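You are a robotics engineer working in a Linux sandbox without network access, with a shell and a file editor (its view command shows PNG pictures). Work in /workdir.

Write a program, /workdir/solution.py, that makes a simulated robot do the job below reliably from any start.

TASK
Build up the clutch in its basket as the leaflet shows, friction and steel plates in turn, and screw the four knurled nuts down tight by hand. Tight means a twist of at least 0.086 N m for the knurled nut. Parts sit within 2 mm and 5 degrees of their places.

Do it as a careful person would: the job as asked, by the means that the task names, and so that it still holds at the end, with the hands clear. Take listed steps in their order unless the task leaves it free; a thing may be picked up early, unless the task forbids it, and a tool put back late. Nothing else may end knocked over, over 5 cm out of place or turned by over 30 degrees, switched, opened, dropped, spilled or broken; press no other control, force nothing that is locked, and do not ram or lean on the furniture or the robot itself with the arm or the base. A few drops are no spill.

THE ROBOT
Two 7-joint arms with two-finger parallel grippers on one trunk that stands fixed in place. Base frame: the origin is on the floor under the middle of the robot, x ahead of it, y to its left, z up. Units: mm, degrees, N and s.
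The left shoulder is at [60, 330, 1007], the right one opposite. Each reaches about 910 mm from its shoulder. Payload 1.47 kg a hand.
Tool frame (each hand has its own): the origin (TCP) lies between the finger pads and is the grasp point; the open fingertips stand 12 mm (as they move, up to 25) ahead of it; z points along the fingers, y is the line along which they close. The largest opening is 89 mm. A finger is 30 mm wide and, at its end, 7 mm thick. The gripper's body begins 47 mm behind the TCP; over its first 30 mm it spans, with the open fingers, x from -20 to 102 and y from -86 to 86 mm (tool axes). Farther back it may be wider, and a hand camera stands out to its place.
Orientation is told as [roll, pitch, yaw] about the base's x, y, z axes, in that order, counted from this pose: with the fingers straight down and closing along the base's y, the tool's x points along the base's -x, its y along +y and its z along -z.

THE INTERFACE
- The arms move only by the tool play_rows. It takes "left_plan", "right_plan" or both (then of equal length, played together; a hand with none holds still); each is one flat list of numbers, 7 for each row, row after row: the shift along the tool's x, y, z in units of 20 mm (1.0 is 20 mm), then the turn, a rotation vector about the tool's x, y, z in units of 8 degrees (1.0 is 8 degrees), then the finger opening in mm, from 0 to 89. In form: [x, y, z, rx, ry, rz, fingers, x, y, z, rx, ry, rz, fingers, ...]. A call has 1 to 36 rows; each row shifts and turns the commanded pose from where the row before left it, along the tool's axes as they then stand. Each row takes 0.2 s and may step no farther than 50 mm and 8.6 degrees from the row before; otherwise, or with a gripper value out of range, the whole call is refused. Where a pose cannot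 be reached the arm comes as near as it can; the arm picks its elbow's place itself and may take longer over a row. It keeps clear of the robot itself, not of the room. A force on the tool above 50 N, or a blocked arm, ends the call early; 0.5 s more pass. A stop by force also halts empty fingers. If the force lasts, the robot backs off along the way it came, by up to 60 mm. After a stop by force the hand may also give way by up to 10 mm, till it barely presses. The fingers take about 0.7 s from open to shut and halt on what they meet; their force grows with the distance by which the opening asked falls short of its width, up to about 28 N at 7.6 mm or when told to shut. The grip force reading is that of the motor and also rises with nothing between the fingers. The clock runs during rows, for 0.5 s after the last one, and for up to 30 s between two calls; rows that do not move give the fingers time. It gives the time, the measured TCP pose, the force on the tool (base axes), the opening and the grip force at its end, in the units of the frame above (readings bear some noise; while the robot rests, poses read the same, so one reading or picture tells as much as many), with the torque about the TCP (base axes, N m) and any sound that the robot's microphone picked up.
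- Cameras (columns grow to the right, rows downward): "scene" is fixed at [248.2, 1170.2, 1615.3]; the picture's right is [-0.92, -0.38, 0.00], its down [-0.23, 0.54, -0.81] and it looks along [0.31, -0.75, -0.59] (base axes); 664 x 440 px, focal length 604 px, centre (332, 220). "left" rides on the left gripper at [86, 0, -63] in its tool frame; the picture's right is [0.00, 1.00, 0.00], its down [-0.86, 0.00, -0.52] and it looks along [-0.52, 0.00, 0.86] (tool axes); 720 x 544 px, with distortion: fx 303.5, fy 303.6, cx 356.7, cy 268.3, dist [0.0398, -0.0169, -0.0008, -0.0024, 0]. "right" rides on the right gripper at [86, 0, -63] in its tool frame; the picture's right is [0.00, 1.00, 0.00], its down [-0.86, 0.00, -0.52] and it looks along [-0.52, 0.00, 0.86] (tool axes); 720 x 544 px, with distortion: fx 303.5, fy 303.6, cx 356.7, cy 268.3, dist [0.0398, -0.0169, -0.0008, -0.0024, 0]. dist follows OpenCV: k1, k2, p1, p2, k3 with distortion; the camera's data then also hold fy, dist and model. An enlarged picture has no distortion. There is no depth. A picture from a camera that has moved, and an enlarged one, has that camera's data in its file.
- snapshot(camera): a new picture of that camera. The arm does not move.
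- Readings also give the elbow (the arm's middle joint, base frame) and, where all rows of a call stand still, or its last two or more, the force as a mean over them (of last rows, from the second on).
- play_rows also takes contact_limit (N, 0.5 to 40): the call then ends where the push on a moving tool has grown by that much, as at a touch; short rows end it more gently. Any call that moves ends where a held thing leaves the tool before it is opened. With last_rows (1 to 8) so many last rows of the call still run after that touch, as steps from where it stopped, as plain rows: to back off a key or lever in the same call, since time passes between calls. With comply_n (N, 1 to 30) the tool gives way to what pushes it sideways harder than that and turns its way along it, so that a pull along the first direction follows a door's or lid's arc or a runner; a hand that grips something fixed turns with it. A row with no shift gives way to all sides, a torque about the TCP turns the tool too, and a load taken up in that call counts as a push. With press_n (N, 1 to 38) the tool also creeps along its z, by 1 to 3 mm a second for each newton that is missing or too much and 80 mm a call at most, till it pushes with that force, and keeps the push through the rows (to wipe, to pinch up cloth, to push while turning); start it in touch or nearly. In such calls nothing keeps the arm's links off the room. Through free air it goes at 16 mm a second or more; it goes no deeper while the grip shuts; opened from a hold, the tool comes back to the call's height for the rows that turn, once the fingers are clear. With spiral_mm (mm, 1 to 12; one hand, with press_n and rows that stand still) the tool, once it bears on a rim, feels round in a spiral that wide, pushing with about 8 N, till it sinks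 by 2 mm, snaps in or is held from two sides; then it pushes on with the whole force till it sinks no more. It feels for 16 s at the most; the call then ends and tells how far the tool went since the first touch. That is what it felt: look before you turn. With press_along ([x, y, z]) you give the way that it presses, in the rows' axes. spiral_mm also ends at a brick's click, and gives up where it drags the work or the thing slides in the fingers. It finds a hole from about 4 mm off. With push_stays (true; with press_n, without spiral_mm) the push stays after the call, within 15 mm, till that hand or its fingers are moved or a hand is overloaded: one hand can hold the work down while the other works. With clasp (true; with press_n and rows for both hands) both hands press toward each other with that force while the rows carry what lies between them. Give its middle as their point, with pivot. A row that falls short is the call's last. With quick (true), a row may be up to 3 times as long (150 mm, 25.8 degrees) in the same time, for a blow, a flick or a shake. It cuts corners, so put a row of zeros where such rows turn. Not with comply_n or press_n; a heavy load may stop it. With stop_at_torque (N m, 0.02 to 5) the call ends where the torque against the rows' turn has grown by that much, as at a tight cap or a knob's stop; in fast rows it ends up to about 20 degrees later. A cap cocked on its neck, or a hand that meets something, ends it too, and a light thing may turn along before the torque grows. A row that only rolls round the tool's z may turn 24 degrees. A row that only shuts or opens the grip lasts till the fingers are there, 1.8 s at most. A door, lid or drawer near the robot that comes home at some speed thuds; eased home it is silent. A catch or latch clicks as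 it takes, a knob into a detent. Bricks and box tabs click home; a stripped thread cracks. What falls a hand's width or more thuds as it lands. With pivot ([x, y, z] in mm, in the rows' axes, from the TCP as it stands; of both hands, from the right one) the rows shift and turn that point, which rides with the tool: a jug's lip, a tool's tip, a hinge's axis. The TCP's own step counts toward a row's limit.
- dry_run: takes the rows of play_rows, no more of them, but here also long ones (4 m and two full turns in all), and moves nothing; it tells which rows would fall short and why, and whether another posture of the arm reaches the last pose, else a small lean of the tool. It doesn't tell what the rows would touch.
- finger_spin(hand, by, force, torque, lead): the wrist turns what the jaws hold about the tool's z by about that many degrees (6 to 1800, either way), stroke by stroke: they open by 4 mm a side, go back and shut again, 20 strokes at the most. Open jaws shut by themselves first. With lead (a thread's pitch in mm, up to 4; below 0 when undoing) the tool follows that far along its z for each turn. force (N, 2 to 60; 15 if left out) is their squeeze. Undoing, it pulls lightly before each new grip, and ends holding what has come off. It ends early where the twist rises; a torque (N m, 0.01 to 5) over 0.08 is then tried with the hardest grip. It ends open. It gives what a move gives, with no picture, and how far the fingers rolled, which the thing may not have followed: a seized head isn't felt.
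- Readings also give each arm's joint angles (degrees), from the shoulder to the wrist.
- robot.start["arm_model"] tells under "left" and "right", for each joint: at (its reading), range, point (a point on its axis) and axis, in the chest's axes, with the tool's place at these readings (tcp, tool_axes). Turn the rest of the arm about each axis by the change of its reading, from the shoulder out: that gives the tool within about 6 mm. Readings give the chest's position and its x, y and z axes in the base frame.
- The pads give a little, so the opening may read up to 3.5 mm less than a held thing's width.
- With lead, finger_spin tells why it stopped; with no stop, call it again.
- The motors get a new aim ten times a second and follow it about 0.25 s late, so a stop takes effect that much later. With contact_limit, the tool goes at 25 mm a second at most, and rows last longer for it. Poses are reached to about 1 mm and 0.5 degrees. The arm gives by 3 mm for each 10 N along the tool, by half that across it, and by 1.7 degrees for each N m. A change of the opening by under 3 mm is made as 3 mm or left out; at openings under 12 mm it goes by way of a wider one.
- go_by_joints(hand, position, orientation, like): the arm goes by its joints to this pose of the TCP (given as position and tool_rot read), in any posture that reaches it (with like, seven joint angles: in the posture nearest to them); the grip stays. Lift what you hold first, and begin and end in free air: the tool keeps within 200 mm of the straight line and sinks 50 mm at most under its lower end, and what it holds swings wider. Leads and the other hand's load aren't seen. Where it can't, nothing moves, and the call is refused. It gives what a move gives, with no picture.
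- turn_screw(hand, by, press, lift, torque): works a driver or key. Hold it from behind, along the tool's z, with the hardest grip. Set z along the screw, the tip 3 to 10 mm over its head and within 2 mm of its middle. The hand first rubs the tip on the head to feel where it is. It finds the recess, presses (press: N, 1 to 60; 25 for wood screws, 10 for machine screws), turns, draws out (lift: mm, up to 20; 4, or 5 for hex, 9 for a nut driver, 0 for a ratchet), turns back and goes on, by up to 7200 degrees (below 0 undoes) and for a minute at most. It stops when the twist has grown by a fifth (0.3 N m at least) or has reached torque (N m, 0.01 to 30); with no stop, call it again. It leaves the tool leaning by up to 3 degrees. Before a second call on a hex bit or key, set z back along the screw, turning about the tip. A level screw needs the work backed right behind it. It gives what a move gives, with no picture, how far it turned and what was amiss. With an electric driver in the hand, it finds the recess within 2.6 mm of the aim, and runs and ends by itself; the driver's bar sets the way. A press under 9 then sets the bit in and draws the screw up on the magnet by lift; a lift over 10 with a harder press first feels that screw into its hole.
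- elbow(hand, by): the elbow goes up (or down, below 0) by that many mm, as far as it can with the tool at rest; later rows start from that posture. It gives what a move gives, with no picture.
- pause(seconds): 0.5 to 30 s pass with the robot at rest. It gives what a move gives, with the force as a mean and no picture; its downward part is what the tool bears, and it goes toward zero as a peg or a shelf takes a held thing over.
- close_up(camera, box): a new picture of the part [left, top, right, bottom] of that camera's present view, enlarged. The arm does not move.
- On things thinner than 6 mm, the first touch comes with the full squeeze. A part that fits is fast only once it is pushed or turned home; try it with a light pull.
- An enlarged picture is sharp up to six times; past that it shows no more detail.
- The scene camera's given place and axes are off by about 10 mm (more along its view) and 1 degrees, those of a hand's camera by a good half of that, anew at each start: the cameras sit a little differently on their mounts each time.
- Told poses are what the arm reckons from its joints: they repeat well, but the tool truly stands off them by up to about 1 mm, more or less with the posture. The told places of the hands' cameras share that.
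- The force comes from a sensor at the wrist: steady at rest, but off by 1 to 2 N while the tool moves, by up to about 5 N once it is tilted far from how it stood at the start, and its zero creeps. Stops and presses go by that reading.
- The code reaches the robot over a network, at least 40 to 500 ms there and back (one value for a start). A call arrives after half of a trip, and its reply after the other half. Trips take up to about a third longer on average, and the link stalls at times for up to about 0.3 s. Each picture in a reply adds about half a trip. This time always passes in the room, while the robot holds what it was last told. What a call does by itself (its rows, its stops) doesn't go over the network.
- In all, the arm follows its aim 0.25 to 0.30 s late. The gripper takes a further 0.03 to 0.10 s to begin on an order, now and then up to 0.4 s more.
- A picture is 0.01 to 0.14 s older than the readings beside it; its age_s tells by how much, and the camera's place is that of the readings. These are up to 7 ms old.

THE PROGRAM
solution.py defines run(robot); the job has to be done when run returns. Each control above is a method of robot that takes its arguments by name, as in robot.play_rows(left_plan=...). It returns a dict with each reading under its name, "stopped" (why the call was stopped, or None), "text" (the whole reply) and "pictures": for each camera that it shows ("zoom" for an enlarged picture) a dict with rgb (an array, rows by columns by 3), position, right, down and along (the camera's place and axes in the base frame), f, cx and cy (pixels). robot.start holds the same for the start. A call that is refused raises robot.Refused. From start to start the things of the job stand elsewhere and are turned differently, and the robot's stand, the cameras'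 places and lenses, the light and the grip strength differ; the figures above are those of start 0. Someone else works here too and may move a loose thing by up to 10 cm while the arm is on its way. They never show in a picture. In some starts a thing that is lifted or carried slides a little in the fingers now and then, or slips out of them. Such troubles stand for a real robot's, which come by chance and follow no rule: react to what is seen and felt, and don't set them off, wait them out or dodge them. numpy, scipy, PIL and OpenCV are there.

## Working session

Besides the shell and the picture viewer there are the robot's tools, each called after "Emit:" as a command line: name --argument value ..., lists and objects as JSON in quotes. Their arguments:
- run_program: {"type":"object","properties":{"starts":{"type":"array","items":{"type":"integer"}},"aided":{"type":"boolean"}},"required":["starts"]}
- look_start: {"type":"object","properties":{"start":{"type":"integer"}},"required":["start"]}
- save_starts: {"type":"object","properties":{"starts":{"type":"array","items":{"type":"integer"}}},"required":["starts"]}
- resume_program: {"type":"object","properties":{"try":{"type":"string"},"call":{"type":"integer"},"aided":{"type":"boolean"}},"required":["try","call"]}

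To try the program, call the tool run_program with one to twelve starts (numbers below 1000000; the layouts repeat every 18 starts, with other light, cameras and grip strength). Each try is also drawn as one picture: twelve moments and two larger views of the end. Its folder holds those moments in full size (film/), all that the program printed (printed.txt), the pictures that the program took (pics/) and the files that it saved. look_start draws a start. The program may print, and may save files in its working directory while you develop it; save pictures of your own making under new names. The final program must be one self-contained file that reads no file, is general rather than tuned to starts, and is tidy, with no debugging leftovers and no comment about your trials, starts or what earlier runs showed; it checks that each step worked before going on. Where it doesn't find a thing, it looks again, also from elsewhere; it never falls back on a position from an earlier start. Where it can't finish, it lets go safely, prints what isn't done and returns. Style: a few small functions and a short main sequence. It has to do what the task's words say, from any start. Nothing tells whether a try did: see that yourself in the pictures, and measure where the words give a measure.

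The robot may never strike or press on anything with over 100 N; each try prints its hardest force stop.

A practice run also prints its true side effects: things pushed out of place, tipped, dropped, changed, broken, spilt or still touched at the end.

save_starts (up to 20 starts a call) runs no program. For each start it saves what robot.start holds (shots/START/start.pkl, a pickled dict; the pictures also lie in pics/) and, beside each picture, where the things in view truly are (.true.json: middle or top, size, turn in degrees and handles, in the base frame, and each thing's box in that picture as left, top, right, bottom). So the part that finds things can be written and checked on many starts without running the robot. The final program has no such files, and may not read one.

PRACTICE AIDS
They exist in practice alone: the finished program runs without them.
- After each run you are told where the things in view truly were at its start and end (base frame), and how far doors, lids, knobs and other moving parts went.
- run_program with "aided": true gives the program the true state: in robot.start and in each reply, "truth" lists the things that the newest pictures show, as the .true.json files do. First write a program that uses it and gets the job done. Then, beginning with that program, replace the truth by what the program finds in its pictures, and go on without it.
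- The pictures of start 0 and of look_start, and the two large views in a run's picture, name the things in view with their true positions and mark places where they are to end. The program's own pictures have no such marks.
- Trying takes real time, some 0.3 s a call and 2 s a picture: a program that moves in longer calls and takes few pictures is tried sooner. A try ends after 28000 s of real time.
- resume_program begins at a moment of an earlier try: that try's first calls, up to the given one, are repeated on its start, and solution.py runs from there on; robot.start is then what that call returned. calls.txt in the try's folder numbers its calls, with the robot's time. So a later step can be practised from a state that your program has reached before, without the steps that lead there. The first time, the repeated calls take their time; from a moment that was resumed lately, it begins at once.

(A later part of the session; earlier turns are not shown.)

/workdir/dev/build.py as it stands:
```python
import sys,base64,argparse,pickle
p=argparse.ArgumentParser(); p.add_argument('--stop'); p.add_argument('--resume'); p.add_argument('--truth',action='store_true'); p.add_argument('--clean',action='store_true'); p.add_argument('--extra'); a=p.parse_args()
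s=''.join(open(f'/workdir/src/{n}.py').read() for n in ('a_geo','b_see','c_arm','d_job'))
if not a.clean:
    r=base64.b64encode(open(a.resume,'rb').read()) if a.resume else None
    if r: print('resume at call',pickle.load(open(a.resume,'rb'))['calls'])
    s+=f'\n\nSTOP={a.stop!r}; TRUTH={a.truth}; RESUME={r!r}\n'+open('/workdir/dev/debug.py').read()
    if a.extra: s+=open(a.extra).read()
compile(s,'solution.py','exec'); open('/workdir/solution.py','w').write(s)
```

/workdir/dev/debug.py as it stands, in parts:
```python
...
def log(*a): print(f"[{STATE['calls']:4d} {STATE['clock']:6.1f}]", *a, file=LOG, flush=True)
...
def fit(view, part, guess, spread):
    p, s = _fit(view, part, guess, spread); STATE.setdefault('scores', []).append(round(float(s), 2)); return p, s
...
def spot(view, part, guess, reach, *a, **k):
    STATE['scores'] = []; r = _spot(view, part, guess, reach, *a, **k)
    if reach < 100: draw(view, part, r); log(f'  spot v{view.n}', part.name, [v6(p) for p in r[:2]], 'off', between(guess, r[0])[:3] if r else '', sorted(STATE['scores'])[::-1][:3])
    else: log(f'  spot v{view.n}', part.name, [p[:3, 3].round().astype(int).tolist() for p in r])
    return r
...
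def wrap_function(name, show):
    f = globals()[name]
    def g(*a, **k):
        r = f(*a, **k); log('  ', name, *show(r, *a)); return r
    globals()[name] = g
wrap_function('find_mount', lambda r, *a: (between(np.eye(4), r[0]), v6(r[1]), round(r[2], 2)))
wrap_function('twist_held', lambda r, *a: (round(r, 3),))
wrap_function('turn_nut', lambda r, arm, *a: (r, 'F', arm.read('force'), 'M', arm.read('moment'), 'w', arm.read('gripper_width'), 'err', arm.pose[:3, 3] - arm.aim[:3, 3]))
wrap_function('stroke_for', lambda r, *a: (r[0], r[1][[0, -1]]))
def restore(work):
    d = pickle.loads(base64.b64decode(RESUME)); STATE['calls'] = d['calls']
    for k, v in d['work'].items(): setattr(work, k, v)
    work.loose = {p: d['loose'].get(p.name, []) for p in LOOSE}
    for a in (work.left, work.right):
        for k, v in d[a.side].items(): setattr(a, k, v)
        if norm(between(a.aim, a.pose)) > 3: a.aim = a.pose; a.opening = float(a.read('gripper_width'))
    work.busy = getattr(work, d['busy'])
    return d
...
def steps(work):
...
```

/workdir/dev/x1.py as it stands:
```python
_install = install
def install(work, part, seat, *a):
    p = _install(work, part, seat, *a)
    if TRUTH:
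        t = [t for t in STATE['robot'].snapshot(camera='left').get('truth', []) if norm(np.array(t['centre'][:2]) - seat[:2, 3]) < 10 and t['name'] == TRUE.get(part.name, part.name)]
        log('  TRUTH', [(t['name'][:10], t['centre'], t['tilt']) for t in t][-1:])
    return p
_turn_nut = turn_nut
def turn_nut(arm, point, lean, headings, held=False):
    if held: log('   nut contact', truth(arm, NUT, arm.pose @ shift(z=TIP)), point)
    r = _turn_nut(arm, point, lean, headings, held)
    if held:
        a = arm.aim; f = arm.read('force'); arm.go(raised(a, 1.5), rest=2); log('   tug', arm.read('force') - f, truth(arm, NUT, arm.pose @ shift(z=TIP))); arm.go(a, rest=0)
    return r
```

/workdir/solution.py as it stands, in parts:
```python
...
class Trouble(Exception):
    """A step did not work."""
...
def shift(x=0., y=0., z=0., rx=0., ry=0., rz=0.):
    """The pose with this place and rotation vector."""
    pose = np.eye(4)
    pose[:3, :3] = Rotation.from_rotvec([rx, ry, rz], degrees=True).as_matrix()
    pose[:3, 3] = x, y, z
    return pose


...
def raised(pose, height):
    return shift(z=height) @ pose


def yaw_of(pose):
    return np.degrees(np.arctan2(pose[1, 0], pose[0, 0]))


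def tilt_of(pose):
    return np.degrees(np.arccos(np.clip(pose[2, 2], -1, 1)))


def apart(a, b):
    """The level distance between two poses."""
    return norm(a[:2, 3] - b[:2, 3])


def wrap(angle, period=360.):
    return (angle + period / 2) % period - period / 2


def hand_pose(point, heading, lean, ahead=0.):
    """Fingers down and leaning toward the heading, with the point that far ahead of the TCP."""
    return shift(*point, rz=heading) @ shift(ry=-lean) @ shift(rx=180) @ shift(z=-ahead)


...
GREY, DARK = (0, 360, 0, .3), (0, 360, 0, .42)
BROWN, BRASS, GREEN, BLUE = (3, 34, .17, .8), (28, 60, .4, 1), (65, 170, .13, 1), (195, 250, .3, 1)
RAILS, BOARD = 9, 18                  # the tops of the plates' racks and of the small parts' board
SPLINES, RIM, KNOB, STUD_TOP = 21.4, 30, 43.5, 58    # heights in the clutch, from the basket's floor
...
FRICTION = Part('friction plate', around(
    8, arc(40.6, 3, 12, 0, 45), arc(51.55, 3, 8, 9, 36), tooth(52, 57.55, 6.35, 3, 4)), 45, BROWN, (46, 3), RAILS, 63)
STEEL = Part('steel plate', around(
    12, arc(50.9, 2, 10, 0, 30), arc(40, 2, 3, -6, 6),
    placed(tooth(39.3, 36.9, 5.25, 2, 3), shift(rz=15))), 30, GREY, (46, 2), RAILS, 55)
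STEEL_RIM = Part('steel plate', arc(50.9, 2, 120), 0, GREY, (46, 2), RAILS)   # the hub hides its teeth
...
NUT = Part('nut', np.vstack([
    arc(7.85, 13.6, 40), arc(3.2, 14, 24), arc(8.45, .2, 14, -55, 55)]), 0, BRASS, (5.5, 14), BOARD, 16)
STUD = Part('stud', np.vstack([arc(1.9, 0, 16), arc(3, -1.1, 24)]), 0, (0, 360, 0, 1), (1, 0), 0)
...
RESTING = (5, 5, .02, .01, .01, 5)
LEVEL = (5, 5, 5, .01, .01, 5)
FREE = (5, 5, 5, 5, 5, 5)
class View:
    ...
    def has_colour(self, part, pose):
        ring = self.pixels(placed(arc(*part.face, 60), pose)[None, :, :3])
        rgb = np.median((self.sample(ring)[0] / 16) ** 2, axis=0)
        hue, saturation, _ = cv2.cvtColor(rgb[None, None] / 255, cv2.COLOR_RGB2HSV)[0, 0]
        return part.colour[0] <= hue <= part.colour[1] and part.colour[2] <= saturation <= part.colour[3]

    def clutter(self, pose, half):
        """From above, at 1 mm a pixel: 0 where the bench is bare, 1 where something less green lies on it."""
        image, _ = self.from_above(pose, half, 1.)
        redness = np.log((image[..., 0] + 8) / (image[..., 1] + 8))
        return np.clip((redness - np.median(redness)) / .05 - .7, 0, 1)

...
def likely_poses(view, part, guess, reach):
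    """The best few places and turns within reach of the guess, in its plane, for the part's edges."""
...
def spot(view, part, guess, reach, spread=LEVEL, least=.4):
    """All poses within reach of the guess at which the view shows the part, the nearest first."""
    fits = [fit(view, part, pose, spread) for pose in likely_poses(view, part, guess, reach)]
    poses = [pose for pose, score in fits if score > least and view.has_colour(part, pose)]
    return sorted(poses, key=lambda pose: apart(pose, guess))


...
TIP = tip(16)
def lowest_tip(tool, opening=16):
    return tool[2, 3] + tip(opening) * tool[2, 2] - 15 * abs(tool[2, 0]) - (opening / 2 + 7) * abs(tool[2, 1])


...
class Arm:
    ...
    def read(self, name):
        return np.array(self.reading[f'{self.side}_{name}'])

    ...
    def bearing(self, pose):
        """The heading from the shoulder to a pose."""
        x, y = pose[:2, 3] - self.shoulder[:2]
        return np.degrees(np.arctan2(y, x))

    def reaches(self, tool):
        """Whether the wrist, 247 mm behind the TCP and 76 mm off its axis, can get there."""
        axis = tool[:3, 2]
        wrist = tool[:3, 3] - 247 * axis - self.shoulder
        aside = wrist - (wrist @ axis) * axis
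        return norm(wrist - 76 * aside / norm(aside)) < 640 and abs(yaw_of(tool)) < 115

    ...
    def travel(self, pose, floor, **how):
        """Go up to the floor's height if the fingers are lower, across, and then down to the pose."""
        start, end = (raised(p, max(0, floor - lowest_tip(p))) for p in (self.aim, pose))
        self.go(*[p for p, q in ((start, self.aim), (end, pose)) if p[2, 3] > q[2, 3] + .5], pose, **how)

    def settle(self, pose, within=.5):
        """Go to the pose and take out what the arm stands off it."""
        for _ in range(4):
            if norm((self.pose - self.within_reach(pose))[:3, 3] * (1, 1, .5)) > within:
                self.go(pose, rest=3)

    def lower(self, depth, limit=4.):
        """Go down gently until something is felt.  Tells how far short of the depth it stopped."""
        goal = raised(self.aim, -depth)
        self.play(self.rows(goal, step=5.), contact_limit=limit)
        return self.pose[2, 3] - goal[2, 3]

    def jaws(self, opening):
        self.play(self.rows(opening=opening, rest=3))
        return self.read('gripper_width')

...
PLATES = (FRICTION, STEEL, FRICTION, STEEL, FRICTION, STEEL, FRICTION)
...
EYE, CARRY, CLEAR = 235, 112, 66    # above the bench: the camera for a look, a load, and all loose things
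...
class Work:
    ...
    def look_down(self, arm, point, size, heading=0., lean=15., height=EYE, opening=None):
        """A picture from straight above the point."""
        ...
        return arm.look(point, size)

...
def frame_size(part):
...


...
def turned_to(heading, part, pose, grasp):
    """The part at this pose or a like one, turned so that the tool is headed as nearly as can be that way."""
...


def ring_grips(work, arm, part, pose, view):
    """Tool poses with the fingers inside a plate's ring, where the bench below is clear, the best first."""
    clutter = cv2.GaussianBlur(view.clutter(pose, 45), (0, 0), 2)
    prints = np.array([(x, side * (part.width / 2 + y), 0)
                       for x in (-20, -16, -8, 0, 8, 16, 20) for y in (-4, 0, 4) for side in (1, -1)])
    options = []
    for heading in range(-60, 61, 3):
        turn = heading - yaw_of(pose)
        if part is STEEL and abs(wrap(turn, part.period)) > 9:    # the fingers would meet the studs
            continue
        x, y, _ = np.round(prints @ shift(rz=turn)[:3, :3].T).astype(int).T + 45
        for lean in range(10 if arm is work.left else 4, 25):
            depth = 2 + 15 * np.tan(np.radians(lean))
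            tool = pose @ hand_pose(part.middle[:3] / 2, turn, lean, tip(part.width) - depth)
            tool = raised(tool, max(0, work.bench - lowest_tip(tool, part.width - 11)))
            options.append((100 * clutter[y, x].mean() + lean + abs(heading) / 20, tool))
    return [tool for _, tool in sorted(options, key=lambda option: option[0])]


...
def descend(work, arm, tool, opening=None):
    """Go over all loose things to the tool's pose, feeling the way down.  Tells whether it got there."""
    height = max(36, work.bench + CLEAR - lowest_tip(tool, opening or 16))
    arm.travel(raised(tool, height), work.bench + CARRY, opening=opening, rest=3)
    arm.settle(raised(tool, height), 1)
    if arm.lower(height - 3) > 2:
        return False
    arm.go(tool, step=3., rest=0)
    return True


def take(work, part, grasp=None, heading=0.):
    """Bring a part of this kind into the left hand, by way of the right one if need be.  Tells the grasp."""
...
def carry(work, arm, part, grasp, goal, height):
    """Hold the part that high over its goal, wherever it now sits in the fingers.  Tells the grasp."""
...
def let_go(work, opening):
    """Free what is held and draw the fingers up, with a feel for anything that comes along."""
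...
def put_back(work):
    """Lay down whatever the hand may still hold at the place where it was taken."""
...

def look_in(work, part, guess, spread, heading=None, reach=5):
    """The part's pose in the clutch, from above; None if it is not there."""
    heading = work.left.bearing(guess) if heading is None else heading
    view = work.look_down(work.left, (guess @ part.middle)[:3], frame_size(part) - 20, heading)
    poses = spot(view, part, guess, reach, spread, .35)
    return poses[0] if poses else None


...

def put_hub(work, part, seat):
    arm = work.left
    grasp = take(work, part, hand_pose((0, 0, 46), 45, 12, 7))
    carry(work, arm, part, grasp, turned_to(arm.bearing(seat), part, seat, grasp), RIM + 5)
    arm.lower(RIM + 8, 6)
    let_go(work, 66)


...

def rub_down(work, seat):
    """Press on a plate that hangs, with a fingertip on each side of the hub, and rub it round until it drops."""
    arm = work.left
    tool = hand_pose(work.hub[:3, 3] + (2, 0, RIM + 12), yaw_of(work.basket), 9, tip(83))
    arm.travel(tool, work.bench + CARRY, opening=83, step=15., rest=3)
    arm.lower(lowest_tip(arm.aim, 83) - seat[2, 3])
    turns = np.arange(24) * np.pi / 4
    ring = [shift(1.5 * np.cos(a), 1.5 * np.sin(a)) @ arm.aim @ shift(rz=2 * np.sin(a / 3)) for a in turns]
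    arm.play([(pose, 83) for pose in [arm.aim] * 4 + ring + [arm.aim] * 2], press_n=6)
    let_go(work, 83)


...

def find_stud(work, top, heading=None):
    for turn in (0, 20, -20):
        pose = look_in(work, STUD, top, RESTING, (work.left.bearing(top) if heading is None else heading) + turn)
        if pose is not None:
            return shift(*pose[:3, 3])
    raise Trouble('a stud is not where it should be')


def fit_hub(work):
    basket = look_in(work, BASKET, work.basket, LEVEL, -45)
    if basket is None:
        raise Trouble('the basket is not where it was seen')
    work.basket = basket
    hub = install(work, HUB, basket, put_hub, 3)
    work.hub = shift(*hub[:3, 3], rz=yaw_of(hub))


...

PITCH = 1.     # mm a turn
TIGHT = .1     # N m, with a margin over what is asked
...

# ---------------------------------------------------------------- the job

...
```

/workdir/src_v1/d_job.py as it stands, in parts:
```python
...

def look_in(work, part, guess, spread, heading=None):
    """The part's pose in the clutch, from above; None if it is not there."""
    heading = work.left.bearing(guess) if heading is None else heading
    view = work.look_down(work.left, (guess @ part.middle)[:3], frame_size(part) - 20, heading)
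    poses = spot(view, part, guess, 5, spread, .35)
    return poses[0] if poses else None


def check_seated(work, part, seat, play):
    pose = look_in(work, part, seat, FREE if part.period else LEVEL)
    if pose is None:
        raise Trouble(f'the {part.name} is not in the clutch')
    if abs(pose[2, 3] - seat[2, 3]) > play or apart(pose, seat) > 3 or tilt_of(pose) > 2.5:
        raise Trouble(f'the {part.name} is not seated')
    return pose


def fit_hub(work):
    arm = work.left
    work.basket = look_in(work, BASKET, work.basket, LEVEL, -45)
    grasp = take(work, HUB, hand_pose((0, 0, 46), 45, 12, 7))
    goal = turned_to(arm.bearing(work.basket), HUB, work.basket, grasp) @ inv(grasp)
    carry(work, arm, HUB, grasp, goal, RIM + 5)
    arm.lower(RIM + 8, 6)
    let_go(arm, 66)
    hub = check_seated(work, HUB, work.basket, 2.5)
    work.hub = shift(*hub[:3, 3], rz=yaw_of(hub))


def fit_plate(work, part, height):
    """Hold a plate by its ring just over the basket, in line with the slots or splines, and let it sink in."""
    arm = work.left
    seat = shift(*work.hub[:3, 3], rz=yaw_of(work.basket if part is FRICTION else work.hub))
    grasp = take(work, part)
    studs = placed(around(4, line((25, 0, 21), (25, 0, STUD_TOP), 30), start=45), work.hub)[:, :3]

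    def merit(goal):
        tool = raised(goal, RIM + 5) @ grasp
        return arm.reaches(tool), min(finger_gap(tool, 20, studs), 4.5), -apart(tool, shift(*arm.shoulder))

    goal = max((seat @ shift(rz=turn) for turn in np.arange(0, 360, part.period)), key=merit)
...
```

```bash
cd /workdir; cp -r src src_v2; python3 - <<'EOF'
import re
def sub(path, old, new, count=1):
    s=open(path).read(); assert s.count(old)>=1, (path, old); open(path,'w').write(s.replace(old,new,count))
A,B,C,D=[f'src/{n}.py' for n in ('a_geo','b_see','c_arm','d_job')]
sub(A,"(28, 60, .4, 1)","(28, 70, .15, 1)")
sub(B,"""        hue, saturation, _ = cv2.cvtColor(rgb[None, None] / 255, cv2.COLOR_RGB2HSV)[0, 0]
        return part.colour[0] <= hue <= part.colour[1] and part.colour[2] <= saturation <= part.colour[3]""",
"""        hue, saturation, _ = cv2.cvtColor(rgb[None, None] / 255, cv2.COLOR_RGB2HSV)[0, 0]
        glare = part is NUT and rgb[1] > 240
        return glare or part.colour[0] <= hue <= part.colour[1] and part.colour[2] <= saturation <= part.colour[3]""")
sub(B,'''    """All poses within reach of the guess at which the view shows the part, the nearest first."""
    fits = [fit(view, part, pose, spread) for pose in likely_poses(view, part, guess, reach)]
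    poses = [pose for pose, score in fits if score > least and view.has_colour(part, pose)]
    return sorted(poses, key=lambda pose: apart(pose, guess))''',
'''    """All poses within reach of the guess at which the view shows the part, the best match first."""
    fits = [fit(view, part, pose, spread) for pose in [guess] + likely_poses(view, part, guess, reach)]
    fits.sort(key=lambda result: -result[1])
    return [pose for pose, score in fits if score > least and view.has_colour(part, pose)]''')
sub(D,"""    height = max(36, work.bench + CLEAR - lowest_tip(tool, opening or 16))""",
"""    clear = CARRY if apart(tool, work.basket) < 100 else CLEAR
    height = max(36, work.bench + clear - lowest_tip(tool, opening or 16))""")
sub(D,"""        turn = heading - yaw_of(pose)
        if part is STEEL and abs(wrap(turn, part.period)) > 9:    # the fingers would meet the studs
            continue
""","""        turn = heading - yaw_of(pose)
        askew = abs(wrap(turn, part.period)) * (part is STEEL)    # to its teeth, and so later to the studs
        if askew > 9:
            continue
""")
sub(D,"100 * clutter[y, x].mean() + lean + abs(heading) / 20","100 * clutter[y, x].mean() + lean + askew + abs(heading) / 20")
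s=open(D).read()
a=s.index("def look_in("); b=s.index("def put_hub(")
s=s[:a]+'''def look_in(work, part, guess, spread, heading=None):
    """The part's pose in the clutch, from above; None if it is seen from no side."""
    heading = work.left.bearing(guess) if heading is None else heading
    for turn in (0, 25, -25):
        view = work.look_down(work.left, (guess @ part.middle)[:3], frame_size(part) - 20, heading + turn)
        poses = spot(view, part, guess, 5, spread, .35)
        if poses:
            return poses[0]
    if part in (FRICTION, STEEL_RIM) and view.has_colour(part, guess):
        return raised(guess, 5)    # it is there, but lies askew
    return None


def install(work, part, seat, put, play):
    """Put a part in until it is seen to lie at its seat's height, within the play.  Tells its pose."""
    def seen():
        model = STEEL_RIM if part is STEEL else part
        pose = look_in(work, model, seat, FREE if model.period else LEVEL)
        return pose, pose is not None and abs(pose[2, 3] - seat[2, 3]) < play and tilt_of(pose) < 2.5

    for _ in range(4):
        try:
            put(work, part, seat)
        except Trouble as trouble:
            print(f'Trying again: {trouble}.')
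            put_back(work)
        pose, seated = seen()
        for twist in (2, 5, 12, 20):
            if pose is not None and not seated and part in PLATES:
                rub_down(work, seat, twist)
                pose, seated = seen()
        if seated:
            return pose
        if pose is not None:
            if part in PLATES and pose[2, 3] < work.hub[2, 3] + SPLINES + 4:
                break
            work.loose[part].append(pose)
    raise Trouble(f'the {part.name} could not be seated')


'''+s[b:]
s=s.replace("def rub_down(work, seat):","def rub_down(work, seat, twist):").replace("shift(rz=2 * np.sin(a / 3))","shift(rz=twist * np.sin(a / 3))")
a=s.index("def find_stud("); b=s.index("def fit_hub(")
s=s[:a]+'''def find_stud(work, top, heading=None):
    pose = look_in(work, STUD, top, RESTING, heading)
    if pose is None:
        raise Trouble('a stud is not where it should be')
    return shift(*pose[:3, 3])


'''+s[b:]
a=s.index("PITCH = 1."); b=s.index("# ---------------------------------------------------------------- the job")
s=s[:a]+'''PITCH, THREAD = 1., 5.     # mm a turn, and how far a nut goes down its stud
TIGHT = .086               # N m


class Wrench:
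    """The left hand at one stud.  It turns about the upright through a point between its fingertips."""

    def __init__(self, arm, top):
        self.arm, self.point, self.lowest = arm, None, None
        for self.lean in range(4, 25, 2):
            for self.sweep in (119, 102, 85):
                self.headings = arm.bearing(top) + np.arange(self.sweep / 2, -self.sweep / 2 - 1, -8.5)
                if all(arm.reaches(hand_pose(raised(top, 12)[:3, 3], h, self.lean, TIP)) for h in self.headings):
                    return
        raise Trouble('a stud is out of reach')

    def next_stroke(self):
        """The poses of a clockwise stroke that follows the thread down."""
        heights = np.maximum(self.point[2] + (self.headings - self.headings[0]) * PITCH / 360, self.lowest)
        self.point[2] = heights[-1]
        return [hand_pose((*self.point[:2], z), h, self.lean, TIP) for h, z in zip(self.headings, heights)]

    def play(self, steps):
        if self.arm.play(steps):
            raise Trouble('the hand was stopped while turning a nut')

    def new_grip(self, stroke):
        return [(pose, 22) for pose in [self.arm.aim] * 2 + stroke[-2::-1]] + [(stroke[0], 0)] * 3

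    def spin(self, held=False):
        stroke = self.next_stroke()
        self.play(([] if held else self.new_grip(stroke)) + [(pose, 0) for pose in stroke[1:] + stroke[-1:]])

    def torque(self):
        lever = (self.arm.read('position') - self.point) / 1000
        return (self.arm.read('moment') + np.cross(lever, self.arm.read('force')))[2]

    def twist(self):
        """A stroke in short steps.  Tells the greatest torque in it, over that with the fingers open."""
        stroke, felt = self.next_stroke(), []
        self.play(self.new_grip(stroke))
        for first in range(1, len(stroke), 2):
            self.play([(pose, 0) for pose in stroke[first:first + 2]])
            felt.append(self.torque())
        self.arm.jaws(22)
        return max(felt) - self.torque()

    def tighten(self, turns, wanted):
        """Turn until so many strokes have met the twist of a tight nut.  Tells whether any has."""
        tight = 0
        for _ in range(int(turns * 360 / self.sweep)):
            tight += self.twist() > TIGHT
            if tight == wanted:
                break
        return tight > 0


def start_nut(work, wrench, top):
    """Set a nut on the stud and give it its first stroke."""
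    arm, heading = work.left, wrench.headings[0]
    grasp = take(work, NUT, hand_pose((0, 0, 6.5), 0, wrench.lean, TIP), heading)
    carry(work, arm, NUT, grasp, turned_to(heading, NUT, top, grasp), 4)
    if arm.lower(11, 3) < 1:
        raise Trouble('the nut did not meet its stud')
    wrench.point = (arm.aim @ shift(z=TIP))[:3, 3]
    wrench.lowest = wrench.point[2] - THREAD - .5
    wrench.spin(held=True)
    work.taken, wrench.point[:2] = None, top[:2, 3]


def fit_nut(work, top):
    wrench = Wrench(work.left, top)
    top = find_stud(work, top)
    for _ in range(4):
        try:
            start_nut(work, wrench, top)
            break
        except Trouble as trouble:
            print(f'Trying again: {trouble}.')
            put_back(work)
    else:
        raise Trouble('a nut could not be started')
    for _ in range(int((THREAD / PITCH - .8) * 360 / wrench.sweep)):
        wrench.spin()
    wrench.tighten(3, 3)
    let_go(work, 22)


def retighten(work, top):
    arm, wrench = work.left, Wrench(work.left, top)
    nut = look_in(work, NUT, raised(top, -7.5), RESTING)
    if nut is None:
        raise Trouble('a nut is not on its stud')
    wrench.point = nut[:3, 3] + (0, 0, 6.5)
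    wrench.lowest = wrench.point[2]
    above = hand_pose(wrench.point + (0, 0, 18), wrench.headings[-1], wrench.lean, TIP)
    arm.travel(above, work.bench + CARRY, opening=22, rest=3)
    arm.settle(above)
    if arm.lower(18) > 3:
        raise Trouble('the fingers met something beside a nut')
    tight = wrench.tighten(3, 1)
    let_go(work, 22)
    if not tight:
        raise Trouble('a nut does not come tight')


'''+s[b:]
open(D,'w').write(s)
G='dev/debug.py'; s=open(G).read()
a=s.index("wrap_function('twist_held'"); b=s.index("def restore(")
s=s[:a]+'''def nut_truth(arm):
    if 'truth' not in STATE['robot'].start or not TRUTH: return ''
    p = (arm.pose @ shift(z=TIP))[:2, 3]
    return [(t['centre'], t['yaw']) for t in STATE['robot'].snapshot(camera='left').get('truth', []) if t['name'] == 'knurled nut' and norm(np.array(t['centre'][:2]) - p) < 10]
_twist = Wrench.twist
def twist(s):
    r = _twist(s); log('   twist', round(float(r), 3), s.point, 'grip', STATE.get('gf'), nut_truth(s.arm)); return r
Wrench.twist = twist
_spin = Wrench.spin
def spin(s, held=False):
    _spin(s, held); a = s.arm; STATE['gf'] = a.read('grip_force')
    log('   spin', *((s.lean, s.sweep) if held else ()), s.point, round(float(s.torque()), 3), 'F', a.read('force'), 'w', a.read('gripper_width'), 'err', a.pose[:3, 3] - a.aim[:3, 3])
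Wrench.spin = spin
'''+s[b:]
open(G,'w').write(s)
s=open('dev/x1.py').read(); open('dev/x1.py','w').write(s[:s.index("_turn_nut")])
EOF
python3 dev/build.py --truth --extra dev/x1.py; python3 -c "
import runpy; d=runpy.run_path('solution.py'); print('ok')"; rm -f log.txt
```

```text
ok
```

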